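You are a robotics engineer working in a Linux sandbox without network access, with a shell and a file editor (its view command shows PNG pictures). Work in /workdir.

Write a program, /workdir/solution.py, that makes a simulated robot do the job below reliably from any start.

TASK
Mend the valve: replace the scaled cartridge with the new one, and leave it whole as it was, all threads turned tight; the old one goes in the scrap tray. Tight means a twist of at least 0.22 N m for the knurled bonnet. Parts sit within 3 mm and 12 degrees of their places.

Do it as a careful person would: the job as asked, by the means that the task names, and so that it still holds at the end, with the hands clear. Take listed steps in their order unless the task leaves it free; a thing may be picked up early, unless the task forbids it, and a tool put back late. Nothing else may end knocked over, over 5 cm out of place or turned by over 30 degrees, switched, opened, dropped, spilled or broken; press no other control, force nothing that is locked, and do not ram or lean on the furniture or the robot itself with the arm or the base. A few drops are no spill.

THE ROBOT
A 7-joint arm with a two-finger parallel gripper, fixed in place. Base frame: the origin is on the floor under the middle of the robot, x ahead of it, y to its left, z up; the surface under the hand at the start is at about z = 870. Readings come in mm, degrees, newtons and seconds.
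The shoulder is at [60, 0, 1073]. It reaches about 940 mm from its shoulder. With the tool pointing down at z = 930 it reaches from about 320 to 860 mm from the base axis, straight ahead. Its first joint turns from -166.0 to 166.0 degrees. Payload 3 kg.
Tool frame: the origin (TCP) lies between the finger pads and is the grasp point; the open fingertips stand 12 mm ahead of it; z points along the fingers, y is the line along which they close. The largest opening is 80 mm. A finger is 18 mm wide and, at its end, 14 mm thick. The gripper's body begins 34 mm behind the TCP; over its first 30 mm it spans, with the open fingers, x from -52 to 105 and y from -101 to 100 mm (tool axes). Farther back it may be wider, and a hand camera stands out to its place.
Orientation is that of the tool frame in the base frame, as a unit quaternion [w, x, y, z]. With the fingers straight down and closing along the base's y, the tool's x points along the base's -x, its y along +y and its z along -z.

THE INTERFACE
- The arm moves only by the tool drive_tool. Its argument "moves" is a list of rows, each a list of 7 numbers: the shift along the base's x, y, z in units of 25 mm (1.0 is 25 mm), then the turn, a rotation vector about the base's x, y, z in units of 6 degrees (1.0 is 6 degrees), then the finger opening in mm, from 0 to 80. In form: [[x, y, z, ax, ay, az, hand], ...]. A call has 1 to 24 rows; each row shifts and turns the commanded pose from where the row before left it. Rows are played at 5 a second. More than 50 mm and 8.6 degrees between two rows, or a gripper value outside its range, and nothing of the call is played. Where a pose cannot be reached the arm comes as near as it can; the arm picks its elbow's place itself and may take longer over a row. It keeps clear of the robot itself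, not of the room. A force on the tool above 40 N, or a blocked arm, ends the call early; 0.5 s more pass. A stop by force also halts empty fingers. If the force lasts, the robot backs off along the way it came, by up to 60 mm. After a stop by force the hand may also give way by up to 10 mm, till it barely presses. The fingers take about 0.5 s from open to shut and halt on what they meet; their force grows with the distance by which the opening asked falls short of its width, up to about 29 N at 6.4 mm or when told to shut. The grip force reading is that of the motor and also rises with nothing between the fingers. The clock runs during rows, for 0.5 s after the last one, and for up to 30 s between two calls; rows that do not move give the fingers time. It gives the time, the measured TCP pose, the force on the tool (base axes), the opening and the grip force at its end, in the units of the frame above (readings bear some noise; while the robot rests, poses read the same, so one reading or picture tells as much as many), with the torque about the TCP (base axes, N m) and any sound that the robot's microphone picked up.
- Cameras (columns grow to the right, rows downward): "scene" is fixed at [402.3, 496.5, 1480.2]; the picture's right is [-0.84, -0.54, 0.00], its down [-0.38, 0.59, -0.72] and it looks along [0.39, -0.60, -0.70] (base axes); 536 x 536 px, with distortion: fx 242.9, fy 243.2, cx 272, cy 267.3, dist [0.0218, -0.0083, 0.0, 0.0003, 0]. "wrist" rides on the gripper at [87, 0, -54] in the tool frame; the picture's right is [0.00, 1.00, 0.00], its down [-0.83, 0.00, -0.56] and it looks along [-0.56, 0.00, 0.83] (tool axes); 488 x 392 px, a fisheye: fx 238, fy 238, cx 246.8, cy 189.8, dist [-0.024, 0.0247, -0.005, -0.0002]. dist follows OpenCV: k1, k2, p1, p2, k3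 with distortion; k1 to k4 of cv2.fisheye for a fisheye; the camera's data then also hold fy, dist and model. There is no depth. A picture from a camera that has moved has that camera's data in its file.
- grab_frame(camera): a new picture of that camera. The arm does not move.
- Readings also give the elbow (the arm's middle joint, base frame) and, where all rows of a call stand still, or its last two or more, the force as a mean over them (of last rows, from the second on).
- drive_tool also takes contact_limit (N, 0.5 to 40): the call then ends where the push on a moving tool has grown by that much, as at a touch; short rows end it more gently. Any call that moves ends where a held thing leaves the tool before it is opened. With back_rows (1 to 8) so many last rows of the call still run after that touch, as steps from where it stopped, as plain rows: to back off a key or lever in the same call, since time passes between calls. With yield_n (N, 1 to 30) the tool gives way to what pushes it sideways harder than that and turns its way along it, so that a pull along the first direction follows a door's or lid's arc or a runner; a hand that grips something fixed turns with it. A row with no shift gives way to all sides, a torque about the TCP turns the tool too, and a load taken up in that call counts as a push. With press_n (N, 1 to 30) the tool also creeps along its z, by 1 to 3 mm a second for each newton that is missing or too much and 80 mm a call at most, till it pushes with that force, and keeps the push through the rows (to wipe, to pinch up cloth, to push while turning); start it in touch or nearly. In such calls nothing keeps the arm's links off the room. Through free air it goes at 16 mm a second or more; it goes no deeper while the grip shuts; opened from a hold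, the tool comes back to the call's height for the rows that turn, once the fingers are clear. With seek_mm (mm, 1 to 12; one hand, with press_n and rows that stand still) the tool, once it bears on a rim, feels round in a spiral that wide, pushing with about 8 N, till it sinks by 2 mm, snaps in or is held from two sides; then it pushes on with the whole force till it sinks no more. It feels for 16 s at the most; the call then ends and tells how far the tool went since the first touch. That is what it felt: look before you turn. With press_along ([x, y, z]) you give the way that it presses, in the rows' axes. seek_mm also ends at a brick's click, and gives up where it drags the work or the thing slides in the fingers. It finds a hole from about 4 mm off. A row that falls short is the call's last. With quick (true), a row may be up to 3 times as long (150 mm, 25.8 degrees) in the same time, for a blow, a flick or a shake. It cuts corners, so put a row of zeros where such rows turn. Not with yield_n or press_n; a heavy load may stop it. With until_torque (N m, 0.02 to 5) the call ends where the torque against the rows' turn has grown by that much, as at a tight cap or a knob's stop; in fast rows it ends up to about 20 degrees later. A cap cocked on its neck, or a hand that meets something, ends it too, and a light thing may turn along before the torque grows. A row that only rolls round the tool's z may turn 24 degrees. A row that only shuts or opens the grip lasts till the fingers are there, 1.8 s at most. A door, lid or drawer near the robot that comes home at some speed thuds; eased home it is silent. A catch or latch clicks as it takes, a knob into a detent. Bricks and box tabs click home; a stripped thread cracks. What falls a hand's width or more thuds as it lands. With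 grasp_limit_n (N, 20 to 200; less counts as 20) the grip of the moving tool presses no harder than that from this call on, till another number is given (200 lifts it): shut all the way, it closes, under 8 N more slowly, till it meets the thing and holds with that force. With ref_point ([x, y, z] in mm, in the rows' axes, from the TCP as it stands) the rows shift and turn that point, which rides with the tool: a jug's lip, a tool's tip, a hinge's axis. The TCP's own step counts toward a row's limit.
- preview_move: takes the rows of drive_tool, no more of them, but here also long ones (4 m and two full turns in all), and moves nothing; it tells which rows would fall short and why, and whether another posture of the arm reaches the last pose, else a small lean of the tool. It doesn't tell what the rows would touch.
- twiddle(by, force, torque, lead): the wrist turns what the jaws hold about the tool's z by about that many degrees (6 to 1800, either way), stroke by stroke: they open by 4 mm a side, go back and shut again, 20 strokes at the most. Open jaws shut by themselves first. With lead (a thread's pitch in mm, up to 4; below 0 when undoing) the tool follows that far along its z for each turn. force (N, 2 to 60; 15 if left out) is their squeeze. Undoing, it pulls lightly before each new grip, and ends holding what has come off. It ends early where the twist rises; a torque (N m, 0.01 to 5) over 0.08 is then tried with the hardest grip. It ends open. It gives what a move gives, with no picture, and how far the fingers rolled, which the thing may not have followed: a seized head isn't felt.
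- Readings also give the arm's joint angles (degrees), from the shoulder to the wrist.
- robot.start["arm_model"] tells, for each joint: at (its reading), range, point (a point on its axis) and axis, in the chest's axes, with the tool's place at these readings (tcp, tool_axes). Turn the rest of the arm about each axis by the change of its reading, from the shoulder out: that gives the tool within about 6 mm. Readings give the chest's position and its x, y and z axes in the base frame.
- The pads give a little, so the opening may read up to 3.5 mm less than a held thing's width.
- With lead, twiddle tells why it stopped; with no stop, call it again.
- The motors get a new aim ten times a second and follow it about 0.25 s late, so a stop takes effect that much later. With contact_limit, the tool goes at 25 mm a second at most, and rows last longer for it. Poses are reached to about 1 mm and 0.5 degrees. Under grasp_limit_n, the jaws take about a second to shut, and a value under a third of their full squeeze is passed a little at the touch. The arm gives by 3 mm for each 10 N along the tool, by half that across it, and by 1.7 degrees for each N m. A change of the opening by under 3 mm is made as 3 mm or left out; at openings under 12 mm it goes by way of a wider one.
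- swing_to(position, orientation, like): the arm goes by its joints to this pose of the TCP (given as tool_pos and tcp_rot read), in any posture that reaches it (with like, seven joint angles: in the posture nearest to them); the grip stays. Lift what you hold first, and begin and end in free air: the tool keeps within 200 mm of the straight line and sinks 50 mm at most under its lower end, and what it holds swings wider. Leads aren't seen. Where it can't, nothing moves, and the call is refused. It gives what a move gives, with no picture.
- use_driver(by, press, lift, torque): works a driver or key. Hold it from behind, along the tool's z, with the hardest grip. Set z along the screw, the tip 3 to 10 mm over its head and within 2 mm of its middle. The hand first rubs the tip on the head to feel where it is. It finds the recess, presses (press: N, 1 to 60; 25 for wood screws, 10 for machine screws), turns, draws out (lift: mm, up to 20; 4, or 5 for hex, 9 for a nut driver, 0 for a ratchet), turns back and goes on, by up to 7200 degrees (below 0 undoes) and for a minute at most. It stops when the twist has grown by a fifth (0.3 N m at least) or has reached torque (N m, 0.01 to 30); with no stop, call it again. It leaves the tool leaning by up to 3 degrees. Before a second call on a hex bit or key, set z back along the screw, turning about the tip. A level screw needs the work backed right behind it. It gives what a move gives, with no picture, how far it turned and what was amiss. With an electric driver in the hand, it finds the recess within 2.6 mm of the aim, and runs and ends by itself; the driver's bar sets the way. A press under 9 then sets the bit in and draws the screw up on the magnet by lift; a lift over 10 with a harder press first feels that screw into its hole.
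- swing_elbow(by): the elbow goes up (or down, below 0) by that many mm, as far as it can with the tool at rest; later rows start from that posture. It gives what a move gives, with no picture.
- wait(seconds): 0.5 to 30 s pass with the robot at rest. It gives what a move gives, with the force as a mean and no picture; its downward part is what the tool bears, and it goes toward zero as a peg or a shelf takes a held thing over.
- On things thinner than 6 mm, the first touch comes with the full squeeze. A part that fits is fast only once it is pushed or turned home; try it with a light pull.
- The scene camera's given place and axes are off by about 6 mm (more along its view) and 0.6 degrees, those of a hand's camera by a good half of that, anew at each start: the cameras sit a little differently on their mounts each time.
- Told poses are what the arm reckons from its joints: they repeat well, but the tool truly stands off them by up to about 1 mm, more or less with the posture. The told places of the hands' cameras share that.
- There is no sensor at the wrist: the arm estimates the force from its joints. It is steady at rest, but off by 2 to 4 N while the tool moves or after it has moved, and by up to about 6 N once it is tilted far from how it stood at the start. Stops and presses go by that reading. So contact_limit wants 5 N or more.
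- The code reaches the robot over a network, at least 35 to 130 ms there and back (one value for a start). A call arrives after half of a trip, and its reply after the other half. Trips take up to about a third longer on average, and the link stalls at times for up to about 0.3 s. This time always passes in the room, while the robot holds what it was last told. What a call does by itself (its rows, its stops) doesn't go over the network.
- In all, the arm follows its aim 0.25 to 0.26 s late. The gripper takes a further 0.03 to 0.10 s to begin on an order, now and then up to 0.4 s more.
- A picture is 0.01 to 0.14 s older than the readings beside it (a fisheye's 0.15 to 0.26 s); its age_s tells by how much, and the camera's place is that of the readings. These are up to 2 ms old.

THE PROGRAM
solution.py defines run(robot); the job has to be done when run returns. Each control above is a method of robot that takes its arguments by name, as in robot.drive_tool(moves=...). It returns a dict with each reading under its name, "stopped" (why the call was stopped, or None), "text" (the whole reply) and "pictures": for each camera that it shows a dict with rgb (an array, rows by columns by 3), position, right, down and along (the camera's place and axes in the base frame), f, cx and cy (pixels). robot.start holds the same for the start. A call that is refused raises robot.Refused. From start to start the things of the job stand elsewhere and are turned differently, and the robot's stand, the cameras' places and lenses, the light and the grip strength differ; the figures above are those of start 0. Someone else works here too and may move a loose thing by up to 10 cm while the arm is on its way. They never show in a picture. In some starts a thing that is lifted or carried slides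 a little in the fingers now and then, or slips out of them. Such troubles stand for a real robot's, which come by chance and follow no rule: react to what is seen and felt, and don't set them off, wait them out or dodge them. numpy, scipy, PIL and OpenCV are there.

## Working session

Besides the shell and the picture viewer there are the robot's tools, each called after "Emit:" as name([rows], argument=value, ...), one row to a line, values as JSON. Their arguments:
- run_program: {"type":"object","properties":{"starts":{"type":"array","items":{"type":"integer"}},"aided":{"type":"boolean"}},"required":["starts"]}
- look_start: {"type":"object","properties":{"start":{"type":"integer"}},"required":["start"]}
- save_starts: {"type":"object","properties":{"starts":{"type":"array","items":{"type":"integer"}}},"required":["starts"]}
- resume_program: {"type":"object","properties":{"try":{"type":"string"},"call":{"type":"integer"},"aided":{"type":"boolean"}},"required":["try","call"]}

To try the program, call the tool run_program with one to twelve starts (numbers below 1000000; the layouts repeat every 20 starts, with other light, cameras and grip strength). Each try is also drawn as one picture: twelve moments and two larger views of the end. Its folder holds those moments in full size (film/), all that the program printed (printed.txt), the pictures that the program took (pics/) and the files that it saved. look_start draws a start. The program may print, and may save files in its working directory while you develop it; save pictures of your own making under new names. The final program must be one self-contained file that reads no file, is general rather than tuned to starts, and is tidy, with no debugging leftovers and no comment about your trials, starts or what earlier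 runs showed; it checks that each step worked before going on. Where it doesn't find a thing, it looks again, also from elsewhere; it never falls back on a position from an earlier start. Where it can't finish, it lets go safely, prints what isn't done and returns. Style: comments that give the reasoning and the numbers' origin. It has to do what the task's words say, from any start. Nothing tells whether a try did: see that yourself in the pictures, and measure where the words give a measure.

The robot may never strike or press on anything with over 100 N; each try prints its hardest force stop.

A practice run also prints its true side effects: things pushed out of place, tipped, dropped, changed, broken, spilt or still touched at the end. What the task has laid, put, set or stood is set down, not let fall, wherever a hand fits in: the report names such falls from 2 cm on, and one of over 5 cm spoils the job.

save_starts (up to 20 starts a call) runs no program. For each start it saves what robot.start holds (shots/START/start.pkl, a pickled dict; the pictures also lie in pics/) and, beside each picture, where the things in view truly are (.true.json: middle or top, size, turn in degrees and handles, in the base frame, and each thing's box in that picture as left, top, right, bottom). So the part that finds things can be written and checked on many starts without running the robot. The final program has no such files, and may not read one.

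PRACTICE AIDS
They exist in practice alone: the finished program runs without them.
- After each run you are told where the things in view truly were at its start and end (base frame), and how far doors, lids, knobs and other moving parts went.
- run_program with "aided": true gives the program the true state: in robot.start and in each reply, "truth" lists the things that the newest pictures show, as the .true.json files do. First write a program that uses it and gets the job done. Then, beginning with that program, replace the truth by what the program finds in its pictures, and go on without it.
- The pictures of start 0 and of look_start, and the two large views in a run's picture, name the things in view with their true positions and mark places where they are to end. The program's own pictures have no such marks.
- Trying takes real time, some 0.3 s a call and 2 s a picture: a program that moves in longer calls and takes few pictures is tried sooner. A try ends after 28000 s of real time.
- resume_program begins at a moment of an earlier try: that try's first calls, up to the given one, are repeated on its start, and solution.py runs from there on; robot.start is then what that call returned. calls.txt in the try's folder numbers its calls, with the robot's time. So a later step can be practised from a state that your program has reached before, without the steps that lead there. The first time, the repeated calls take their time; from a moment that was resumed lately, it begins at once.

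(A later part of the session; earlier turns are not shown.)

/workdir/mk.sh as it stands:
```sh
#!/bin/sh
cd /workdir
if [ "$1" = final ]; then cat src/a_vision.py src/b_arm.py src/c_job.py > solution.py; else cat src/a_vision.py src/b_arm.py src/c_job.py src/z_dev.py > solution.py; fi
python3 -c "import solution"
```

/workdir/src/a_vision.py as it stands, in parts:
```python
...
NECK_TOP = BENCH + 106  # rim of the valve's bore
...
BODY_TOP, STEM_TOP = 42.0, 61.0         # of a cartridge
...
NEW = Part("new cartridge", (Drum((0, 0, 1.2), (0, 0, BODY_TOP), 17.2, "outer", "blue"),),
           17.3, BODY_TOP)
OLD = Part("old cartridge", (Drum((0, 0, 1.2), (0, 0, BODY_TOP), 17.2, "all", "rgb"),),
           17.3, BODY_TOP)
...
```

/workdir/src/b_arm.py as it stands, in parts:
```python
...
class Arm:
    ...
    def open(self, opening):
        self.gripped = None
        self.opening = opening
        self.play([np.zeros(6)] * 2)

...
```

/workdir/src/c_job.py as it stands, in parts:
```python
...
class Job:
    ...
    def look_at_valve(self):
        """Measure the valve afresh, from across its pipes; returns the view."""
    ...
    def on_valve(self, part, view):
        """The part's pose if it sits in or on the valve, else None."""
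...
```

```bash
cd /workdir && cat src/c_job.py
```

```text
# --------------------------------------------------------------------- job

LOOK_HEIGHT = BENCH + 190   # the fingertips clear even a cartridge stuck on the rim
# Tool places and headings from which the camera takes in the whole work area.
SURVEYS = (((520, 120), 0), ((500, 330), 20), ((500, -120), -10), ((560, 220), 90), ((440, 100), 0))
SURVEY_HEIGHT = BENCH + 350
STEM_GRIP = 55.5        # TCP over a cartridge's foot: the fingertips 1.5 mm over its shoulder
BONNET_GRIP = 19.0      # TCP over the bonnet's foot: the fingertips stay off the valve's body
BONNET_WIDTH = 2 * BONNET.radius
BONNET_OPENING = 66.0
STROKE = 215.0          # of the wrist, well inside its range
# The valve stands loose on the bench and spins at about 0.35 N m. Aiming the
# gripping hand this much lower presses it down with some 12 N, which holds it.
PRESS = 4.5
# 0.22 N m is asked for. The wrist reads the twist to about 0.1 N m.
TIGHT = 0.36

Grasp = namedtuple("Grasp", "tool opening width")
Held = namedtuple("Held", "part grip")      # `grip`: the part's pose in the tool frame


class Job:
    def __init__(self, robot):
        self.robot = robot
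        self.arm = Arm(robot)
        self.mount = Pose()     # where the camera truly sits, in its told frame
        self.valve = None
        self.valve_top = CARTRIDGE_SEAT + STEM_TOP
        self.tray = None
        self.clutter = None
        self.seen = {}          # part -> its last known pose off the valve
        self.held = None
        self.unscrewed = 0.0    # the bonnet's angle from its seat

    # ---- getting about

    def obstacles(self, but=None):
        """The known things as upright columns: rows of x, y, radius and top."""
        columns = [(*self.valve.at[:2], 26, self.valve_top)]
        for x, y, radius, top in ([(x, 0, 17, 70) for x in range(-110, 111, 20)]       # pipes
                                  + [(0, y, 16, 70) for y in (-34, 34)]                # side plugs
                                  + [(x, y, 15, 25) for x in range(-105, 106, 15) for y in (-25, 25)]):  # block
            columns.append((*(self.valve @ (x, y, 0))[:2], radius, BENCH + top))
        if self.tray:
            for x, y in grid(np.linspace(-1, 1, 21), np.linspace(-1, 1, 13)):
                if max(abs(x), abs(y)) == 1:
                    rim = self.tray @ (x * (TRAY_SIZE[0] / 2 - 3), y * (TRAY_SIZE[1] / 2 - 3), 0)
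                    columns.append((*rim[:2], 4, TRAY_RIM))
        for part, pose in self.seen.items():
            if part is not but:
                top = middle(part, pose)[2] + (26 if part is BONNET else 40)
                columns.append((*middle(part, pose)[:2], part.radius + 10 * (pose.lean > 45), top))
        return np.array(columns)

    def awkwardness(self, tool, opening, but=None):
        """A cost for a tool pose; infinite if the hand does not fit in there."""
        points = tool @ hand_points(opening)
        x, y, radius, top = self.obstacles(but).T
        beside = np.hypot(points[:, :1] - x, points[:, 1:2] - y) - radius
        gap = np.maximum(beside, points[:, 2:] - top).min()
        # Poses are good to about 2 mm. Beyond 840 mm the arm is stretched out.
        if gap < 3 or points[:, 2].min() < BENCH + 1.5 or strain(tool) > SWING or apart(tool.at, (0, 0)) > 840:
            return np.inf
        # Things that are known only as clutter are better not reached over.
        return (180 - tool.lean) + max(0, 15 - gap) + 15 * self.clutter.share(points) + strain(tool) / 30

    def travel(self, tool):
        """Go to a tool pose by a way that clears everything on the bench."""
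        height = LOOK_HEIGHT
        if self.held:   # a part is carried no higher than it has to be
            foot = (self.arm.pose @ self.held.grip).at[2]
            height = self.valve_top + 10 + max(self.arm.pose.at[2] - foot, 15)
        step = 25 if self.held else 45
        if self.arm.pose.at[2] < height - 3:
            self.arm.goto(self.arm.pose.at_height(height), step)
        self.arm.goto(tool.at_height(max(height, tool.at[2])), step)
        if tool.at[2] < height:
            self.arm.goto(tool, step)

    # ---- looking

    def picture(self):
        return self.robot.grab_frame(camera="wrist")["pictures"]["wrist"]

    def look(self):
        return View(self.picture(), self.mount)

    def look_at(self, place, headings, height=LOOK_HEIGHT):
        """A view from almost straight above a place, at the handiest heading."""
        tools = [hand((*place[:2], height), heading) @ Pose((-40, 0, 0)) for heading in headings]
        now = heading_of(self.arm.pose)
        self.travel(min(tools, key=lambda tool: self.awkwardness(tool, 0) + abs(heading_of(tool) - now) / 30))
        return self.look()

    def surveys(self):
        """Wide views from one place after another."""
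        for place, heading in SURVEYS:
            if self.arm.pose.at[2] < SURVEY_HEIGHT - 30:
                self.arm.goto(self.arm.pose.at_height(SURVEY_HEIGHT - 30))
            self.arm.goto(hand((*place, SURVEY_HEIGHT), heading))
            yield self.look()

    def survey_for(self, finder, name):
        for view in self.surveys():
            found = finder(view)
            if found:
                return found
        raise Mishap(f"the {name} was not found")

    def get_bearings(self):
        """Find the valve, and find on it how the camera sits on its mount."""
        self.valve = self.survey_for(find_valve, "valve")
        # An offset of the camera turns with the hand and the valve does not, so
        # views at several headings tell the two apart. A high one adds depth.
        easy = easy_heading(self.valve.at)
        high = hand(self.valve.at_height(SURVEY_HEIGHT).at, easy - 45) @ Pose((30, 0, 0))
        pictures = []
        for tool in [high] + [hand(self.valve.at_height(LOOK_HEIGHT).at, easy + turn) for turn in (-45, 35, 115)]:
            self.travel(tool)
            pictures.append(self.picture())
        found = fit(CLOSED_VALVE, self.valve, [View(p, self.mount) for p in pictures], (8, 8, 0, 0, 0, 3),
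                    reaches=(12, 9, 6, 4, 2, 2), mount_spread=(3, 3, 3, 0.4, 0.4, 0.4))
        if found.support < 0.55:
            raise Mishap("the valve does not show clearly")
        self.valve, self.mount = found.pose, self.mount @ found.correction
        wide = View(pictures[0], self.mount)
        self.clutter = Clutter(wide, self.valve.at)
        self.tray = find_tray(wide) or self.survey_for(find_tray, "tray")
        self.seen[NEW] = self.spot(NEW, wide, self.valve.at, 400) or self.locate(NEW)

    def look_at_valve(self):
        """Measure the valve afresh, from across its pipes; returns the view."""
        for _ in range(3):
            before = self.valve
            view = self.look_at(before.at, (before.yaw - 90, before.yaw + 90))
            self.valve = find_valve(view) or self.survey_for(find_valve, "valve")
            if apart(self.valve.at, before.at) < 10 and apart(self.arm.pose.at, self.valve.at) < 60:
                return view
        raise Mishap("the valve does not show clearly")

    def check_valve(self, view):
        """Make sure the valve is where it was, from a view that may show only one pipe."""
        found = fit(VALVE, self.valve, [view], (1, 1, 0, 0, 0, 0.2))
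        if found.support < 0.3:
            raise Mishap("the valve has moved")
        self.valve = found.pose

    def on_valve(self, part, view):
        """The part's pose if it sits in or on the valve, else None."""
        lowest, highest = (BONNET_SEAT, BONNET_SEAT + 22) if part is BONNET else (CARTRIDGE_SEAT, NECK_TOP + 2)
        # Only its top is sure to show.
        rims = [drum._replace(edges="rim") for drum in part.drums]
        fits = [fit(rims, self.valve.at_height(z), [view], (1.5, 1.5, 3, 0, 0, 0), reaches=(3, 2))
                for z in np.arange(lowest, highest, 4)]
        found = max(fits, key=lambda one: one.support)
        if found.support < 0.5 or apart(found.pose.at, self.valve.at) > 5 or found.pose.at[2] < lowest - 4:
            return None
        if part is not BONNET:
            # An empty bore has such a rim too, but is dark brass inside.
            face = found.pose @ [(12 * np.cos(a), 12 * np.sin(a), BODY_TOP) for a in np.arange(0, 6.2, 0.2)]
            red, _, blue = np.median(sample(view.rgb, view.project(face)), 0)
            if not (blue > 1.3 * red if part is NEW else 0.6 * red < blue < 1.3 * red and red > 50):
                return None
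        return found.pose

    def spot(self, part, view, centre, radius):
        """The part's pose on the bench or in the tray, if this view shows it."""
        others = [middle(other, pose) for other, pose in self.seen.items() if other is not part]

        def allowed(places):
            away = apart(places.T, self.valve.at) > 45
            for other in others:
                away &= apart(places.T, other) > 25
            return away

        best = None
        for rests in resting_poses(part):
            found = search(view, part, rests, centre, radius, allowed)
            if found and found.support > (best.support if best else 0.6):
                best = found
            if best and best.support > 0.75:
                break
        return best and best.pose

    def locate(self, part):
        """Find a loose part: where it was last, then in ever other views. Its
        pose is taken only from a view from straight above it."""
        def leads():
            if part in self.seen:
                yield self.seen.pop(part)
            for view in self.surveys():
                yield self.spot(part, view, self.valve.at, 400)

        for pose in leads():
            for _ in range(3):
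                if not pose:
                    break
                place = middle(part, pose)
                view = self.look_at(place, range(0, 360, 15))
                pose = self.spot(part, view, place, 25)
                if pose:
                    self.seen[part] = pose
                    return pose
                pose = self.spot(part, view, place, 150)
        raise Mishap(f"the {part.name} was not found")

    def locate_tray(self):
        """Measure the tray afresh, with its length across the picture."""
        for _ in range(3):
            before = self.tray
            view = self.look_at(before.at, (before.yaw - 90, before.yaw + 90), self.carrying_height())
            self.tray = find_tray(view) or self.survey_for(find_tray, "tray")
            if apart(self.tray.at, before.at) < 25:
                return view
        raise Mishap("the tray does not show clearly")

    def carrying_height(self):
        return self.valve_top + 10 + STEM_GRIP if self.held else LOOK_HEIGHT

    def check_grip(self, view):
        """Measure how the held part sits in the jaws: it may have slid or swung
        in the plane of the pads."""
        part, grip = self.held
        tool = self.arm.pose
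        fits = []
        for x, z, tilt in [(0, 0, 0), *grid([-4, 0, 4], [0, 5], [-10, 0, 10])]:
            guess = tool @ Pose((x, 0, z), spin(y=tilt)) @ grip
            fits.append(fit(part.drums, guess, [view], (3, 0.5, 3, 0.5, 4, 0), tool, (6, 4, 2, 2)))
            if fits[0].support > 0.6:
                break
        found = max(fits, key=lambda one: one.support)
        if found.support > 0.4:
            self.held = Held(part, tool.inverse() @ found.pose)

    # ---- handling

    def grasps(self, part, pose, by_stem):
        """Ways to take an upright part; `by_stem` if its square stem's turn is known."""
        for tilt in (0, 10, -10, 18, -18, 26, -26):
            # Tilted, a corner of each fingertip dips by half the finger's width.
            dip = 9 * np.sin(np.radians(abs(tilt)))
            if by_stem:
                for turn in (0, 90, 180, 270):
                    yield Grasp(hand(pose @ (0, 0, STEM_GRIP + dip), pose.yaw + turn, tilt), 30, STEM_WIDTH)
            else:
                height = BONNET_GRIP if part is BONNET else BODY_TOP - 6
                for heading in range(0, 360, 15):
                    yield Grasp(hand(pose @ (0, 0, height), heading, tilt), 2 * part.radius + 16, 2 * part.radius)

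    def handiest(self, part, grasps, further=lambda grasp: 0):
        costs = [(self.awkwardness(g.tool, g.opening, part) + further(g), g) for g in grasps]
        cost, grasp = min(costs, key=lambda pair: pair[0])
        if np.isinf(cost):
            raise Mishap(f"there is no room for the hand at the {part.name}")
        return grasp

    def close_on(self, part, pose, grasp):
        """From just over a part, sink round it and shut the jaws."""
        self.arm.settle(grasp.tool.at_height(pose.at[2] + (46 if part is BONNET else 78)))
        self.arm.feel_down(grasp.tool.at[2], step=4)
        if self.arm.pose.at[2] > grasp.tool.at[2] + 2.5:
            raise Mishap(f"the fingers met something at the {part.name}")
        self.arm.grip(grasp.width)
        self.held = Held(part, self.arm.pose.inverse() @ pose)

    def pick(self, part, pose, grasp):
        """Take a part from the bench, after a last look in case it was moved."""
        self.arm.open(grasp.opening)
        self.travel(grasp.tool.shifted(z=55))
        found = fit(part.drums, pose, [self.look()], (3, 3, 0.5, 0, 0, 0), reaches=(7, 4, 2))
        if found.support < 0.5:
            raise Mishap(f"the {part.name} has moved")
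        self.close_on(part, found.pose, grasp._replace(tool=grasp.tool.shifted(*found.pose.at - pose.at)))
        del self.seen[part]

    def held_pose(self):
        return self.arm.pose @ self.held.grip

    def tool_for(self, pose):
        """The tool pose that puts the held part at a pose."""
        return pose @ self.held.grip.inverse()

    def placings(self, at):
        """Tool poses that stand the held part at a place, the handiest first."""
        now = heading_of(self.arm.pose)
        tools = [self.tool_for(Pose(at, spin(z=yaw))) for yaw in range(0, 360, 15)]
        costs = [self.awkwardness(tool, self.arm.gripped + 16, self.held.part) + abs(heading_of(tool) - now) / 30
                 for tool in tools]
        return [tools[k] for k in np.argsort(costs) if np.isfinite(costs[k])]

    def let_go(self):
        self.arm.open(self.arm.gripped + (16 if self.arm.gripped > 20 else 22))
        self.held = None
        self.arm.goto(self.arm.pose.at_height(LOOK_HEIGHT), step=25)

    def set_down(self, tool):
        """Stand the held part down and let go, unless it lands on something else."""
        self.travel(tool.shifted(z=18))
        self.arm.feel_down(tool.at[2] - 10, step=2)
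        if abs(self.arm.pose.at[2] - tool.at[2] - 3) > 11:
            raise Mishap(f"the {self.held.part.name} found no level footing")
        self.seen[self.held.part] = self.held_pose().at_height((tool @ self.held.grip).at[2])
        self.let_go()

    def park(self):
        """Stand the held part on bare bench, close to the valve."""
        places = self.clutter.places.reshape(-1, 3)
        room = self.clutter.room().ravel()
        for x, y, radius, _ in self.obstacles(self.held.part):
            room = np.minimum(room, apart(places.T, (x, y)) - radius)
        reach = apart(places.T, (0, 0))
        merit = np.minimum(room, 80) - 0.2 * apart(places.T, self.valve.at) - np.maximum(reach - 740, 0)
        merit[(room < 35) | (reach < 380) | (reach > 800)] = -np.inf
        while np.isfinite(merit.max()):
            place = places[np.argmax(merit)]
            merit[apart(places.T, place) < 15] = -np.inf
            for tool in self.placings(place)[:1]:
                # Once tried, a place is not offered again.
                self.clutter.map[apart(places.T, place).reshape(self.clutter.map.shape) < 5] = True
                return self.set_down(tool)
        raise Mishap(f"there is no room to put the {self.held.part.name} down")

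    def feed(self, goal, entry, trials):
        """Lower the held part on to the valve until it stands at `goal`.

        `entry` is the height at which its foot could first touch. If it is
        held up on the way, it is lifted and offered again, moved by the next
        of `trials` (x, y and turn).
        """
        for x, y, turn in trials:
            target = goal.shifted(x, y) @ Pose(axes=spin(z=turn))
            self.arm.settle(self.tool_for(target.at_height(entry + 4)), self.held.grip.at)
            self.arm.feel_down(self.tool_for(target).at[2] - 7)
            if self.held_pose().at[2] < goal.at[2] + 3.5:
                return
            self.arm.rise(entry + 4 - self.held_pose().at[2], rest=1)
            view = self.look()
            self.check_grip(view)
        raise Mishap(f"the {self.held.part.name} does not go on to the valve")

    def bring_over_valve(self, yaw):
        """Carry the held part over the valve, and measure both in one picture,
        so that the camera's and the arm's errors drop out."""
        self.travel(self.tool_for(Pose(self.valve.at, spin(z=yaw)).at_height(self.valve_top + 10)))
        view = self.look()
        self.check_valve(view)
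        self.check_grip(view)

    # ---- the bonnet's thread

    def regrip(self, heading):
        """Take the bonnet anew at a heading, at the height its thread has brought it to."""
        self.arm.open(BONNET_OPENING)
        self.arm.roll(heading - heading_of(self.arm.pose))
        self.arm.rise(self.bonnet_pose().at[2] + BONNET_GRIP - self.arm.pose.at[2])
        self.arm.grip(BONNET_WIDTH)

    def bonnet_pose(self):
        return self.valve.at_height(BONNET_SEAT + PITCH * np.clip(self.unscrewed, 0, THREAD) / 360)

    def take_bonnet_on_valve(self, heading):
        pose = self.bonnet_pose()
        grasp = Grasp(hand(pose @ (0, 0, BONNET_GRIP), heading), BONNET_OPENING, BONNET_WIDTH)
        self.arm.open(grasp.opening)
        self.travel(grasp.tool.at_height(LOOK_HEIGHT))
        self.close_on(BONNET, pose, grasp)
        self.held = None    # it is gripped, but the valve still bears it

    def unscrew(self):
        """Turn the bonnet off, stroke by stroke; ends holding it."""
        first = easy_heading(self.valve.at) - STROKE / 2
        self.take_bonnet_on_valve(first)
        if self.unscrewed < 40:
            # The twist is gone after some 15 degrees. A little more without
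            # pressing shows whether the valve now stays behind.
            self.arm.rise(-PRESS)
            self.arm.roll(24, step=2)
            self.arm.rise(PRESS)
            self.arm.roll(16, step=4)
            self.check_valve(self.look())
            self.unscrewed = 40
        # The last stroke runs well past the thread's end, so that the bonnet
        # is never let go while it is only just free.
        for _ in range(14):
            self.regrip(first)
            left = max(THREAD + 105 - self.unscrewed, 120)
            last = left <= STROKE
            if last:
                unloaded = self.arm.load()
                self.arm.rise(1.5)
            self.unscrewed += self.arm.roll(left / np.ceil(left / STROKE))
            if last:
                # The bonnet weighs 1.5 N and the valve over 13 N.
                self.arm.rise(4, step=2)
                if self.arm.load() > unloaded - 6:
                    self.held = Held(BONNET, self.arm.pose.inverse() @ self.bonnet_pose().at_height(
                        self.arm.pose.at[2] - BONNET_GRIP))
                    return
                self.arm.rise(-5.5, step=2)
        raise Mishap("the bonnet does not come off")

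    def twist_step(self, by):
        """Turn the closing way by a small step, and read the twist against it."""
        self.arm.roll(-by)
        return self.arm.reading["moment"][2]

    def screw_down(self):
        """Run the gripped bonnet down its thread and tighten it."""
        first = easy_heading(self.valve.at) + STROKE / 2
        # Fast strokes stop 70 degrees short of the seat: met at speed, it
        # would spin the valve.
        while self.unscrewed > 75:
            left = self.unscrewed - 70
            stroke = left / np.ceil(left / STROKE)
            self.regrip(first)
            self.arm.rise(-PITCH * stroke / 360)
            self.unscrewed += self.arm.roll(-stroke, until_torque=0.3)
        # The joints' friction is in the reading, so its zero is taken with
        # the same small steps in free air.
        self.arm.open(BONNET_OPENING)
        self.arm.roll(first - heading_of(self.arm.pose))
        zero = np.mean([self.twist_step(2) for _ in range(8)])
        self.regrip(heading_of(self.arm.pose))
        self.arm.rise(-PRESS)
        twists = []
        for _ in range(48):
            twists.append(self.twist_step(2) - zero)
        self.unscrewed = 0
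        self.arm.rise(PRESS)
        self.let_go()

    # ---- the steps of the job

    def take_off_bonnet(self):
        view = self.look_at_valve()
        if self.unscrewed < THREAD or self.on_valve(BONNET, view):
            self.unscrew()
            self.arm.rise(self.valve_top + 10 - self.held_pose().at[2])
            self.park()
        else:
            self.locate(BONNET)

    def in_tray(self, pose):
        x, y, _ = self.tray.inverse() @ middle(OLD, pose)
        return abs(x) < TRAY_SIZE[0] / 2 - 12 and abs(y) < TRAY_SIZE[1] / 2 - 12

    def scrap_old_cartridge(self):
        pose = None if self.valve_top == NECK_TOP and OLD in self.seen and False else self.on_valve(OLD, self.look_at_valve())
        if pose:
            pose = self.valve.at_height(CARTRIDGE_SEAT if pose.at[2] < CARTRIDGE_SEAT + 5 else pose.at[2])
            self.valve_top = NECK_TOP
            grasp = self.handiest(OLD, [g for g in self.grasps(OLD, pose, by_stem=True) if g.tool.lean > 179],
                                  lambda g: abs(heading_of(g.tool) - heading_of(self.arm.pose)) / 10)
            self.arm.open(grasp.opening)
            self.travel(grasp.tool.at_height(LOOK_HEIGHT))
            self.close_on(OLD, pose, grasp)
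            self.arm.rise(NECK_TOP + 10 - pose.at[2])
        else:
            pose = self.locate(OLD)
            self.pick(OLD, pose, self.handiest(OLD, self.grasps(OLD, pose, by_stem=False)))
        self.locate_tray()
        self.set_down(self.placings(self.tray.at)[0])
        self.check_scrap()

    def check_scrap(self):
        pose = self.spot(OLD, self.locate_tray(), self.tray.at, 60)
        if not (pose and self.in_tray(pose)):
            raise Mishap("the old cartridge is not in the tray")
        self.seen[OLD] = pose

    def fit_new_cartridge(self):
        pose = self.locate(NEW)
        keyed = find_key(self.look(), pose)
        if not keyed:
            raise Mishap("the new cartridge's mark does not show")

        def at_valve(grasp):
            return self.awkwardness(self.valve.at_height(LOOK_HEIGHT) @ keyed.inverse() @ grasp.tool, 30)

        self.pick(NEW, keyed, self.handiest(NEW, self.grasps(NEW, keyed, by_stem=True), at_valve))
        self.bring_over_valve(self.valve.yaw)
        self.feed(self.valve.at_height(CARTRIDGE_SEAT), NECK_TOP,
                  [(0, 0, 0), (0, 0, 0), (1.2, 0, 0), (-1.2, 0, 0), (0, 1.2, 0), (0, -1.2, 0), (0, 0, 5), (0, 0, -5)])
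        self.valve_top = CARTRIDGE_SEAT + STEM_TOP
        self.let_go()
        pose = self.on_valve(NEW, self.look_at_valve())
        if not pose or pose.at[2] > CARTRIDGE_SEAT + 4:
            raise Mishap("the new cartridge is not home")

    def put_on_bonnet(self):
        pose = self.locate(BONNET)
        self.pick(BONNET, pose, self.handiest(BONNET, self.grasps(BONNET, pose, by_stem=False)))
        self.arm.rise(40, rest=1)
        self.check_grip(self.look())
        yaw = self.held_pose().yaw + easy_heading(self.valve.at) + 45 - heading_of(self.arm.pose)
        self.bring_over_valve(yaw)
        self.unscrewed = THREAD
        goal = Pose(self.bonnet_pose().at, spin(z=yaw))
        self.feed(goal, self.valve_top, [(0, 0, 0), (0, 0, 0), (1.5, 0, 0), (-1.5, 0, 0), (0, 1.5, 0), (0, -1.5, 0)])
        # A first part of a turn before letting go makes the thread take.
        self.arm.goto(self.tool_for(self.held_pose().shifted(z=-1) @ Pose(axes=spin(z=-45))))
        self.unscrewed -= 45
        self.arm.open(BONNET_OPENING)
        self.held = None
        self.arm.settle(hand(self.bonnet_pose() @ (0, 0, BONNET_GRIP), heading_of(self.arm.pose)))
        self.screw_down()
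        pose = self.on_valve(BONNET, self.look_at_valve())
        if not pose or pose.at[2] > BONNET_SEAT + 2:
            raise Mishap("the bonnet is not down")

    def recover(self):
        if self.held:
            self.park()
        else:
            self.arm.open(80 if self.arm.opening > 40 or self.arm.reading["grip_width"] > 20 else 30)
            self.arm.goto(self.arm.pose.at_height(max(LOOK_HEIGHT, self.arm.pose.at[2])), step=25)


def run(robot):
    job = Job(robot)
    for step in (job.get_bearings, job.take_off_bonnet, job.scrap_old_cartridge, job.fit_new_cartridge, job.put_on_bonnet):
        for attempt in range(3):
            try:
                step()
                break
            except Mishap as mishap:
                print(step.__name__, mishap)
                job.recover()
        else:
            return
```

```bash
cd /workdir && cat src/z_dev.py && cat t3.py && cat t2.py
```

```text
# ---- development harness (not part of the final program)
import pickle, sys, traceback
_run = run
_log = None
def LOG(*a):
    print(*a, file=_log); _log.flush()
def _f(x):
    if isinstance(x, Fit): return f'Fit({_f(x.pose)} sup {x.support:.2f})'
    if isinstance(x, Pose): return f'<{np.round(x.at,1).tolist()} yaw {x.yaw:.1f} lean {x.lean:.1f}>'
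    if isinstance(x, Part): return x.name
    if isinstance(x, Grasp): return 'Grasp'+_f(x.tool)+f' h {heading_of(x.tool):.0f}'
    if isinstance(x, (float, np.floating)): return f'{x:.2f}'
    if isinstance(x, (int, str, bool, type(None))): return str(x)
    return '.'
class Proxy:
    def __init__(s, r):
        s.r = r; s.start = r.start; s.Refused = r.Refused; s.T = {}; s.n = 0; s.last = r.start; s.job = None; s.calls = 0
    def __getattr__(s, name):
        def call(**k):
            r = getattr(s.r, name)(**k); s.calls += 1
            for x in r.get('truth', []): s.T[x['name']] = x
            tr = ' '.join(f"{n[0].upper()}{[int(v) for v in s.T[n]['centre']]}{s.T[n]['yaw']:.0f}/{s.T[n]['tilt']}".replace(' ', '') for n in ('knurled bonnet', 'scaled cartridge', 'new cartridge') if n in s.T)
            if 'shower valve' in s.T: tr += f" V{[int(v) for v in s.T['shower valve']['centre']]}{s.T['shower valve']['yaw']:.0f}".replace(', ', ',')
            if name == 'grab_frame':
                s.n += 1; j = s.job
                pickle.dump(dict(pic=r['pictures']['wrist'], truth=dict(s.T), mount=(j.mount.at, j.mount.axes), tool=(j.arm.pose.at, j.arm.pose.axes), valve=j.valve and (j.valve.at, j.valve.axes), held=j.held and (j.held.part.name, j.held.grip.at, j.held.grip.axes), who=sys._getframe(3).f_code.co_name), open(f'{s.n:02d}.pkl', 'wb'))
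                LOG(f'#{s.calls} PIC {s.n}', tr)
            elif 'tool_pos' in r:
                s.last = r; w, x, y, z = r['tcp_rot']; P = Pose(r['tool_pos'], Rotation.from_quat([x, y, z, w]).as_matrix())
                LOG(f"#{s.calls} t{r['t']} {len(k.get('moves', []))}r", ','.join(a[:5] for a in k if a != 'moves'), r['tool_pos'], f'h{heading_of(P):.1f} l{180-P.lean:.1f} F', r['ft_force'], 'Mz', r['moment'][2], 'w', r['grip_width'], tr, (r['stopped'] or '')[:70])
            return r
        return call
def _wrap(cls, name):
    f = getattr(cls, name)
    def g(self, *a, **k):
        LOG('>>', name, *map(_f, a))
        try: r = f(self, *a, **k)
        except Mishap as m: LOG('!!', name, m); raise
        extra = ''
        if name in ('check_grip', 'close_on') and self.held: extra = 'grip ' + _f(self.held.grip) + str(np.round(self.held.grip.axes[:, 2], 3)) + ' part ' + _f(self.held_pose())
        if name in ('check_valve', 'look_at_valve', 'get_bearings'): extra = 'valve ' + _f(self.valve)
        if name == 'get_bearings': extra += ' mount ' + str(np.round(self.mount.at, 1))
        if name == 'locate_tray': extra = _f(self.tray)
        LOG('<<', name, _f(r), extra); return r
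    setattr(cls, name, g)
for _n in ('get_bearings look_at_valve check_valve on_valve spot locate locate_tray check_grip handiest close_on pick set_down park feed unscrew screw_down tighten take_off_bonnet scrap_old_cartridge fit_new_cartridge put_on_bonnet recover stand_up turn_over').split():
    if hasattr(Job, _n): _wrap(Job, _n)
_fit = fit
def fit(*a, **k):
    r = _fit(*a, **k)
    who = sys._getframe(1).f_code.co_name
    if who in ('check_grip', 'check_valve', 'pick', 'get_bearings'): LOG('     fit', who, _f(r))
    return r
_init = Job.__init__
def _init2(self, robot):
    _init(self, robot); robot.job = self
Job.__init__ = _init2
def run(robot):
    global _log
    _log = open('log.txt', 'w')
    _run(Proxy(robot))
import sys,pickle,glob,time
import solution as S
from solution import *
S._log=open('/dev/null','w')
M=pickle.load(open('mounts.pkl','rb'))
class R: start=None
def draw(v,drums,pose,k=3,box=(150,150,340,350),txt=''):
    im=cv2.resize(v.rgb.astype(np.uint8),None,fx=k,fy=k,interpolation=cv2.INTER_CUBIC)
    for d in drums:
        _,px,n,sh=v.trace(d,pose,3.); px,n=px[sh],n[sh]; o,w=v.find_edges(d.channel,px,n,2)
        for p,oo,ww in zip(px,o,w): cv2.circle(im,tuple(np.int32(p*k+(k-1)/2+.5)),2,(0,int(100+155*ww),0) if ww and abs(oo)<.9 else (255,0,255),-1)
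    im=im[box[1]*k:box[3]*k,box[0]*k:box[2]*k].copy(); cv2.putText(im,txt,(4,16),0,.55,(255,255,0),1); return im
def sheet(ims,nc,f='a.png'):
    ims=ims+[ims[0]*0]*(-len(ims)%nc); cv2.imwrite(f,np.vstack([np.hstack(ims[i:i+nc]) for i in range(0,len(ims),nc)])[...,::-1])
if __name__=='__main__':
  ims=[]
  for f in ['1/14_nheld','3/14_nheld','5/14_nheld','8/14_nheld','2/07_bheld','3/17_bheld2','6/17_bheld2','4/09_oheld']:
    f='runs/012_start'+f+'.pkl'; d=pickle.load(open(f,'rb')); m=M[f[:15]]; mount=Pose(m[:3],spin(*m[3:]).T); j=Job(R()); tag=f.split('_')[-1]
    j.arm.reading=dict(tool_pos=d['p'],tcp_rot=np.roll(Rotation.from_matrix(d['R']).as_quat(),1),grip_width=d['w']); v=View(d['pic'],mount)
    part={'b':BONNET,'n':NEW,'o':OLD}[tag[0]]; j.held=Held(part,Pose((0,0,18 if part is BONNET else 55.5),DOWN)); j.check_grip(v)
    im=draw(v,part.drums,j.held_pose(),k=3,box=(165,150,325,345),txt=f[9:]); 
    for p in v.project(j.arm.pose@hand_points(d['w'])[-12:]): cv2.circle(im,tuple(np.int32((p-(165,150))*3)),3,(255,255,0),-1)
    ims.append(im)
  sheet(ims,4)
import sys,pickle,glob,time
import solution as S
from solution import *
S._log=open('/dev/null','w')
def ld(p): return [(f,pickle.load(open(f,'rb'))) for f in sorted(glob.glob(p))]
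M=pickle.load(open('mounts.pkl','rb'))
class R: start=None
for run_ in sorted(glob.glob('runs/012_*')):
    m=M[run_]; mount=Pose(m[:3],spin(*m[3:]).T); j=Job(R()); j.mount=mount
    for f,d in ld(run_+'/*.pkl'):
        tag=f.split('_')[-1][:-4]; v=View(d['pic'],mount); T=d['truth']; tv=T['shower valve']
        j.valve=Pose((*tv['centre'][:2],870),spin(z=tv['yaw']-90))
        j.arm.reading=dict(tool_pos=d['p'],tcp_rot=np.roll(Rotation.from_matrix(d['R']).as_quat(),1))
        if tag in('cal90','open','nin','end','seated','n0'):
            j.valve=S._fit(VALVE,j.valve,[v],(3,3,0,0,0,2)).pose
            print(f[5:],'on valve',[S._f(j.on_valve(p,v)) for p in (BONNET,OLD,NEW)])
        if tag in('bheld','bheld2','nheld','oheld'):
            part={'b':BONNET,'n':NEW,'o':OLD}[tag[0]]; t=T[{'b':'knurled bonnet','n':'new cartridge','o':'scaled cartridge'}[tag[0]]]
            g=Pose((0,0,18 if part is BONNET else 55.5),DOWN); j.held=Held(part,g); S._log=sys.stdout if 0 else S._log
            r=S._fit(part.drums,j.arm.pose@g,[v],(3,.5,3,.5,4,0),j.arm.pose,(6,4,2,2))
            j.check_grip(v); p=j.held_pose()
            print(f[5:],'held',round(r.support,2),np.round(j.held.grip.at,1),'lean',round(p.lean,1),t['tilt'],'err',np.round(p@(0,0,14 if part is BONNET else 30.5)-t['centre'],1)); j.held=None
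```

```bash
cd /workdir && python3 - <<'E'
import re
s=open('src/c_job.py').read()
s=s.replace('''        rims = [drum._replace(edges="rim") for drum in part.drums]
''','''        rims = [drum._replace(a=(0, 0, BODY_TOP - 7)) if part is NEW else drum._replace(edges="rim")
                for drum in part.drums]
''')
s=s.replace('''pose = None if self.valve_top == NECK_TOP and OLD in self.seen and False else self.on_valve(OLD, self.look_at_valve())''','''pose = self.on_valve(OLD, self.look_at_valve())''')
open('src/c_job.py','w').write(s)
E
./mk.sh && python3 t2.py | grep 'on valve'
```

```text
012_start1/04_cal90.pkl on valve ['<[605.6, 174.8, 958.1] yaw -180.0 lean 0.0>', 'None', 'None']
012_start1/08_open.pkl on valve ['None', '<[602.2, 175.8, 941.7] yaw 74.0 lean 0.0>', 'None']
012_start1/12_n0.pkl on valve ['None', 'None', 'None']
012_start1/15_nin.pkl on valve ['None', 'None', 'None']
012_start2/04_cal90.pkl on valve ['<[606.5, 225.5, 957.8] yaw 180.0 lean 0.0>', 'None', 'None']
012_start2/08_open.pkl on valve ['None', '<[604.5, 225.1, 941.9] yaw 180.0 lean 0.0>', 'None']
012_start2/12_n0.pkl on valve ['None', 'None', 'None']
012_start3/04_cal90.pkl on valve ['<[605.1, 225.5, 957.7] yaw -179.8 lean 0.0>', 'None', 'None']
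012_start3/08_open.pkl on valve ['None', '<[596.2, 221.3, 941.6] yaw 8.0 lean 0.0>', 'None']
012_start3/12_n0.pkl on valve ['None', 'None', 'None']
012_start3/15_nin.pkl on valve ['None', 'None', '<[597.0, 220.6, 942.5] yaw 7.9 lean 0.0>']
012_start3/18_seated.pkl on valve ['None', 'None', 'None']
012_start3/19_end.pkl on valve ['<[630.2, 202.8, 958.8] yaw 81.4 lean 0.0>', 'None', 'None']
012_start4/04_cal90.pkl on valve ['<[655.9, 224.8, 958.9] yaw 179.9 lean 0.0>', 'None', 'None']
012_start4/08_open.pkl on valve ['None', '<[654.3, 225.4, 942.0] yaw 179.9 lean 0.0>', 'None']
012_start4/12_n0.pkl on valve ['None', 'None', 'None']
012_start5/04_cal90.pkl on valve ['<[604.6, 224.7, 958.1] yaw -179.9 lean 0.0>', 'None', 'None']
012_start5/08_open.pkl on valve ['None', '<[601.2, 219.6, 941.6] yaw 1.9 lean 0.0>', 'None']
012_start5/12_n0.pkl on valve ['None', 'None', 'None']
012_start5/15_nin.pkl on valve ['None', 'None', 'None']
012_start5/18_seated.pkl on valve ['None', 'None', 'None']
012_start5/19_end.pkl on valve ['None', 'None', 'None']
012_start6/04_cal90.pkl on valve ['<[705.2, 225.1, 958.0] yaw 180.0 lean 0.0>', 'None', 'None']
012_start6/08_open.pkl on valve ['None', '<[704.9, 227.1, 940.8] yaw -137.8 lean 0.0>', 'None']
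012_start6/12_n0.pkl on valve ['None', 'None', 'None']
012_start6/15_nin.pkl on valve ['None', 'None', 'None']
012_start6/18_seated.pkl on valve ['<[702.4, 224.8, 958.8] yaw -159.1 lean 0.0>', 'None', 'None']
012_start6/19_end.pkl on valve ['<[701.9, 225.8, 957.5] yaw -158.6 lean 0.0>', 'None', 'None']
012_start7/04_cal90.pkl on valve ['<[605.3, 175.3, 958.3] yaw 179.8 lean 0.0>', 'None', 'None']
012_start7/08_open.pkl on valve ['None', '<[603.9, 174.0, 940.3] yaw 107.9 lean 0.0>', 'None']
012_start7/12_n0.pkl on valve ['None', 'None', 'None']
012_start7/15_nin.pkl on valve ['None', 'None', 'None']
012_start8/04_cal90.pkl on valve ['<[604.8, 75.6, 958.7] yaw 180.0 lean 0.0>', 'None', 'None']
012_start8/08_open.pkl on valve ['None', '<[599.8, 77.2, 941.6] yaw -156.6 lean 0.0>', 'None']
012_start8/12_n0.pkl on valve ['None', 'None', 'None']
012_start8/15_nin.pkl on valve ['None', 'None', 'None']
012_start8/18_seated.pkl on valve ['<[597.0, 77.6, 958.6] yaw -167.8 lean 0.0>', 'None', 'None']
012_start8/19_end.pkl on valve ['<[596.8, 77.7, 958.1] yaw -167.8 lean 0.0>', 'None', 'None']
```

Emit:
run_program(starts=[9,10], aided=true)

```text
start 9: the program ran to its end; ended at 339 s after 248 calls; force stops 0; side effects: none; picture: runs/014_start9/film.png
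truly, at the start (base frame, mm): new cartridge middle [461.0, 286.0, 900.0], turned 35.0 degrees; knurled bonnet middle [555.0, 175.0, 973.0], turned -90.0 degrees; scaled cartridge middle [554.0, 175.0, 972.0], turned -90.0 degrees; tray top [471.0, 421.0, 874.0], turned -82.0 degrees; shower valve middle [555.0, 175.0, 920.0], turned -90.0 degrees; stone sample middle [470.0, 19.0, 878.0], turned -96.0 degrees; scrap tray middle [471.0, 421.0, 881.0], turned -82.0 degrees; stone sample middle [471.0, -112.0, 878.0], turned -90.0 degrees
truly, at the end (base frame, mm): new cartridge middle [552.0, 175.0, 972.0], turned -90.0 degrees; knurled bonnet middle [554.0, 175.0, 973.0], turned -66.0 degrees; scaled cartridge middle [468.0, 421.0, 904.0], turned -90.0 degrees; tray top [471.0, 421.0, 874.0], turned -82.0 degrees; shower valve middle [554.0, 175.0, 920.0], turned -90.0 degrees; canvas drop cloth middle [667.0, 395.0, 891.0], its own corners [[645.0, 403.0, 872.0], [723.0, 271.0, 871.0], [661.0, 344.0, 928.0], [562.0, 531.0, 872.0]], 17% lying open; stone sample middle [470.0, 19.0, 878.0], turned -96.0 degrees; scrap tray middle [471.0, 421.0, 881.0], turned -82.0 degrees; shower valve leaflet middle [881.0, 360.0, 1003.0], turned -84.0 degrees; island cabinet drawer middle [581.0, 400.0, 740.0], slid to 0.0 (shut 0.0, open 400.0); stone sample middle [471.0, -112.0, 878.0], turned -90.0 degrees; flood light head middle [708.0, -145.0, 1023.0], turned to 0.0 degrees (shut 0.0, open 60.0)
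truly, parts that move: flood light head turns from 0 (shut) to 60 (open) degrees: 0 at the start, 0 to 0 on the way, 0 at the end; island cabinet drawer slides from 0 (shut) to 400 (open) mm: 0 at the start, 0 to 0 on the way, 0 at the end; drawer cabinet drawer slides from 0 (shut) to 400 (open) mm: 0 at the start, 0 to 0 on the way, 0 at the end; flood light switch turns from 0 (shut) to 50 (open) degrees: -0 at the start, -0 to -0 on the way, -0 at the end

start 10: the program ran to its end; ended at 52 s after 38 calls; force stops 0; side effects: none; picture: runs/014_start10/film.png
truly, at the start (base frame, mm): new cartridge middle [509.0, 346.0, 900.0], turned -10.0 degrees; knurled bonnet middle [605.0, 225.0, 973.0], turned -90.0 degrees; scaled cartridge middle [604.0, 225.0, 972.0], turned -90.0 degrees; tray top [530.0, 459.0, 874.0], turned -78.0 degrees; shower valve middle [605.0, 225.0, 920.0], turned -90.0 degrees; stone sample middle [520.0, 69.0, 878.0], turned -96.0 degrees; scrap tray middle [530.0, 459.0, 881.0], turned -78.0 degrees; stone sample middle [521.0, -62.0, 878.0], turned -90.0 degrees
truly, at the end (base frame, mm): new cartridge middle [509.0, 346.0, 900.0], turned -10.0 degrees; knurled bonnet middle [605.0, 225.0, 973.0], turned -90.0 degrees; scaled cartridge middle [604.0, 225.0, 972.0], turned -90.0 degrees; tray top [530.0, 459.0, 874.0], turned -78.0 degrees; shower valve middle [605.0, 225.0, 920.0], turned -90.0 degrees; stone sample middle [520.0, 69.0, 878.0], turned -96.0 degrees; canvas drop cloth middle [717.0, 445.0, 891.0], its own corners [[695.0, 453.0, 872.0], [773.0, 321.0, 871.0], [711.0, 394.0, 928.0], [612.0, 581.0, 872.0]], 17% lying open; scrap tray middle [530.0, 459.0, 881.0], turned -78.0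 degrees; stone sample middle [521.0, -62.0, 878.0], turned -90.0 degrees; flood light head middle [758.0, -95.0, 1023.0], turned to 0.0 degrees (shut 0.0, open 60.0); island cabinet drawer middle [631.0, 450.0, 740.0], slid to 0.0 (shut 0.0, open 400.0); shower valve leaflet middle [924.0, 468.0, 1003.0], turned -97.0 degrees
truly, parts that move: flood light head turns from 0 (shut) to 60 (open) degrees: 0 at the start, 0 to 0 on the way, 0 at the end; island cabinet drawer slides from 0 (shut) to 400 (open) mm: 0 at the start, 0 to 0 on the way, 0 at the end
g the valve does not show clearly
g the valve does not show clearly
g the valve does not show clearly
```

```bash
cd /workdir && cat runs/014_start10/log.txt | grep -v '^#' | head -30; echo; grep -v '^#' runs/014_start9/log.txt | cut -c1-220; cat runs/014_start9/printed.txt
```

```text
>> get_bearings
     fit get_bearings Fit(<[595.5, 224.7, 870.0] yaw -179.8 lean 0.0> sup 0.46)
!! get_bearings the valve does not show clearly
>> recover
<< recover None 
>> get_bearings
     fit get_bearings Fit(<[595.4, 224.6, 870.0] yaw -179.6 lean 0.0> sup 0.48)
!! get_bearings the valve does not show clearly
>> recover
<< recover None 
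>> get_bearings
     fit get_bearings Fit(<[595.5, 224.5, 870.0] yaw -179.4 lean 0.0> sup 0.46)
!! get_bearings the valve does not show clearly
>> recover
<< recover None 

>> get_bearings
     fit get_bearings Fit(<[554.2, 175.0, 870.0] yaw -179.6 lean 0.0> sup 0.76)
>> spot new cartridge . . 400
<< spot <[459.1, 287.8, 866.5] yaw 0.0 lean 0.0> 
<< get_bearings None valve <[554.2, 175.0, 870.0] yaw -179.6 lean 0.0> mount [ 0.5 -0.6 -8.6]
>> take_off_bonnet
>> look_at_valve
<< look_at_valve . valve <[554.7, 174.9, 870.0] yaw -179.4 lean 0.0>
>> unscrew
>> close_on bonnet <[554.7, 174.9, 959.0] yaw -179.4 lean 0.0> Grasp<[554.7, 174.9, 978.0] yaw 135.0 lean 180.0> h -45
<< close_on None grip <[0.4, -0.2, 20.0] yaw -45.6 lean 179.9>[-0.002  0.001 -1.   ] part <[554.7, 174.9, 959.0] yaw -179.4 lean 0.0>
>> check_valve .
     fit check_valve Fit(<[553.4, 175.3, 870.0] yaw -179.3 lean 0.0> sup 0.37)
<< check_valve None valve <[553.4, 175.3, 870.0] yaw -179.3 lean 0.0>
<< unscrew None 
>> park
>> set_down <[733.7, 81.2, 889.0] yaw -86.9 lean 179.9>
<< set_down None 
<< park None 
<< take_off_bonnet None 
>> scrap_old_cartridge
>> look_at_valve
<< look_at_valve . valve <[554.5, 174.9, 870.0] yaw -179.4 lean 0.0>
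>> on_valve old cartridge .
<< on_valve <[554.9, 174.6, 942.2] yaw -179.4 lean 0.0> 
>> handiest old cartridge . .
<< handiest Grasp<[554.5, 174.9, 997.5] yaw -89.4 lean 180.0> h 91 
>> close_on old cartridge <[554.5, 174.9, 942.0] yaw -179.4 lean 0.0> Grasp<[554.5, 174.9, 997.5] yaw -89.4 lean 180.0> h 91
<< close_on None grip <[-0.5, -0.5, 55.3] yaw 89.9 lean 179.9>[ 0.001 -0.001 -1.   ] part <[554.5, 174.9, 942.0] yaw -179.4 lean 0.0>
>> locate_tray
<< locate_tray . <[470.0, 420.8, 874.0] yaw 97.9 lean 0.0>
>> set_down <[469.4, 420.3, 929.3] yaw -90.1 lean 179.9>
<< set_down None 
>> locate_tray
<< locate_tray . <[470.1, 420.4, 874.0] yaw 98.1 lean 0.0>
>> spot old cartridge . . 60
<< spot <[469.1, 420.7, 874.8] yaw 0.0 lean 0.0> 
<< scrap_old_cartridge None 
>> fit_new_cartridge
>> locate new cartridge
>> spot new cartridge . . 25
<< spot <[460.2, 287.1, 869.3] yaw 0.0 lean 0.0> 
<< locate <[460.2, 287.1, 869.3] yaw 0.0 lean 0.0> 
>> handiest new cartridge . .
<< handiest Grasp<[460.2, 287.1, 924.8] yaw -54.0 lean 180.0> h 126 
>> pick new cartridge <[460.2, 287.1, 869.3] yaw -54.0 lean 0.0> Grasp<[460.2, 287.1, 924.8] yaw -54.0 lean 180.0> h 126
     fit pick Fit(<[459.1, 287.5, 869.5] yaw -54.0 lean 0.0> sup 0.77)
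>> close_on new cartridge <[459.1, 287.5, 869.5] yaw -54.0 lean 0.0> Grasp<[459.1, 287.5, 925.0] yaw -54.0 lean 180.0> h 126
<< close_on None grip <[-0.1, -0.1, 55.9] yaw -0.4 lean 180.0>[ 0.  0. -1.] part <[459.1, 287.5, 869.5] yaw -54.0 lean 0.0>
<< pick None 
>> check_valve .
     fit check_valve Fit(<[554.0, 174.6, 870.0] yaw -179.4 lean 0.0> sup 0.39)
<< check_valve None valve <[554.0, 174.6, 870.0] yaw -179.4 lean 0.0>
>> check_grip .
     fit check_grip Fit(<[552.8, 174.6, 988.2] yaw -179.2 lean 0.5> sup 0.55)
     fit check_grip Fit(<[552.6, 174.5, 998.7] yaw -179.2 lean 1.7> sup 0.43)
     fit check_grip Fit(<[552.9, 174.6, 988.1] yaw -179.2 lean 0.2> sup 0.55)
     fit check_grip Fit(<[552.9, 174.5, 988.1] yaw -179.3 lean 0.4> sup 0.52)
     fit check_grip Fit(<[563.7, 176.5, 988.2] yaw 179.9 lean 18.1> sup 0.34)
     fit check_grip Fit(<[552.7, 174.5, 988.3] yaw -179.2 lean 0.8> sup 0.57)
     fit check_grip Fit(<[549.7, 174.4, 978.7] yaw -179.3 lean 5.8> sup 0.34)
     fit check_grip Fit(<[552.7, 174.6, 998.7] yaw -179.2 lean 1.3> sup 0.35)
     fit check_grip Fit(<[552.8, 174.6, 988.2] yaw -179.2 lean 0.5> sup 0.55)
     fit check_grip Fit(<[547.6, 174.8, 975.8] yaw -179.2 lean 8.7> sup 0.39)
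     fit check_grip Fit(<[552.6, 174.5, 998.9] yaw -179.2 lean 1.1> sup 0.41)
     fit check_grip Fit(<[552.7, 174.6, 988.3] yaw -179.2 lean 0.7> sup 0.57)
     fit check_grip Fit(<[546.4, 174.7, 978.7] yaw -179.2 lean 10.0> sup 0.29)
     fit check_grip Fit(<[552.9, 174.6, 988.1] yaw -179.2 lean 0.1> sup 0.61)
     fit check_grip Fit(<[552.7, 174.5, 988.3] yaw -179.2 lean 0.4> sup 0.58)
     fit check_grip Fit(<[547.0, 174.8, 977.1] yaw -179.2 lean 8.9> sup 0.36)
     fit check_grip Fit(<[553.2, 174.6, 987.9] yaw -179.2 lean 0.3> sup 0.60)
     fit check_grip Fit(<[550.7, 174.5, 977.7] yaw -179.2 lean 3.7> sup 0.33)
     fit check_grip Fit(<[547.2, 174.8, 976.1] yaw -179.2 lean 10.3> sup 0.27)
<< check_grip None grip <[2.1, -0.3, 53.8] yaw -0.4 lean 179.8>[-0.     0.003 -1.   ] part <[552.9, 174.6, 988.1] yaw -179.2 lean 0.1>
>> feed <[554.0, 174.6, 942.0] yaw -179.4 lean 0.0> 976.00 .
<< feed None 
>> look_at_valve
<< look_at_valve . valve <[554.4, 175.0, 870.0] yaw -179.5 lean 0.0>
>> on_valve new cartridge .
<< on_valve <[555.0, 174.5, 943.1] yaw -179.5 lean 0.0> 
<< fit_new_cartridge None 
>> put_on_bonnet
>> locate bonnet
>> spot bonnet . . 25
<< spot <[734.0, 78.6, 870.0] yaw 0.0 lean 0.0> 
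<< locate <[734.0, 78.6, 870.0] yaw 0.0 lean 0.0> 
>> handiest bonnet .
<< handiest Grasp<[734.0, 78.6, 889.0] yaw -90.0 lean 180.0> h 90 
>> pick bonnet <[734.0, 78.6, 870.0] yaw 0.0 lean 0.0> Grasp<[734.0, 78.6, 889.0] yaw -90.0 lean 180.0> h 90
     fit pick Fit(<[734.1, 79.6, 870.5] yaw 0.0 lean 0.0> sup 0.55)
>> close_on bonnet <[734.1, 79.6, 870.5] yaw 0.0 lean 0.0> Grasp<[734.1, 79.6, 889.5] yaw -90.0 lean 180.0> h 90
<< close_on None grip <[-0.1, -0.3, 19.6] yaw -89.8 lean 179.8>[-0.003  0.003 -1.   ] part <[734.1, 79.6, 870.5] yaw 0.0 lean 0.0>
<< pick None 
>> check_grip .
     fit check_grip Fit(<[733.7, 79.6, 909.9] yaw 0.0 lean 0.9> sup 0.66)
<< check_grip None grip <[0.2, 0.3, 19.5] yaw -89.8 lean 178.9>[-0.019 -0.002 -1.   ] part <[733.7, 79.6, 909.9] yaw 0.0 lean 0.9>
>> check_valve .
     fit check_valve Fit(<[554.2, 175.1, 870.0] yaw -179.5 lean 0.0> sup 0.85)
<< check_valve None valve <[554.2, 175.1, 870.0] yaw -179.5 lean 0.0>
>> check_grip .
     fit check_grip Fit(<[553.8, 174.4, 1013.2] yaw 17.4 lean 0.2> sup 0.68)
<< check_grip None grip <[0.1, 0.2, 19.2] yaw -89.8 lean 179.0>[-0.016 -0.003 -1.   ] part <[553.8, 174.4, 1013.2] yaw 17.4 lean 0.2>
>> feed <[554.2, 175.1, 967.0] yaw 17.4 lean 0.0> 1003.00 .
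<< feed None 
>> screw_down
<< screw_down None 
>> look_at_valve
<< look_at_valve . valve <[553.4, 175.5, 870.0] yaw -179.5 lean 0.0>
>> on_valve bonnet .
<< on_valve <[553.4, 175.6, 957.8] yaw -179.5 lean 0.0> 
<< put_on_bonnet None 
```

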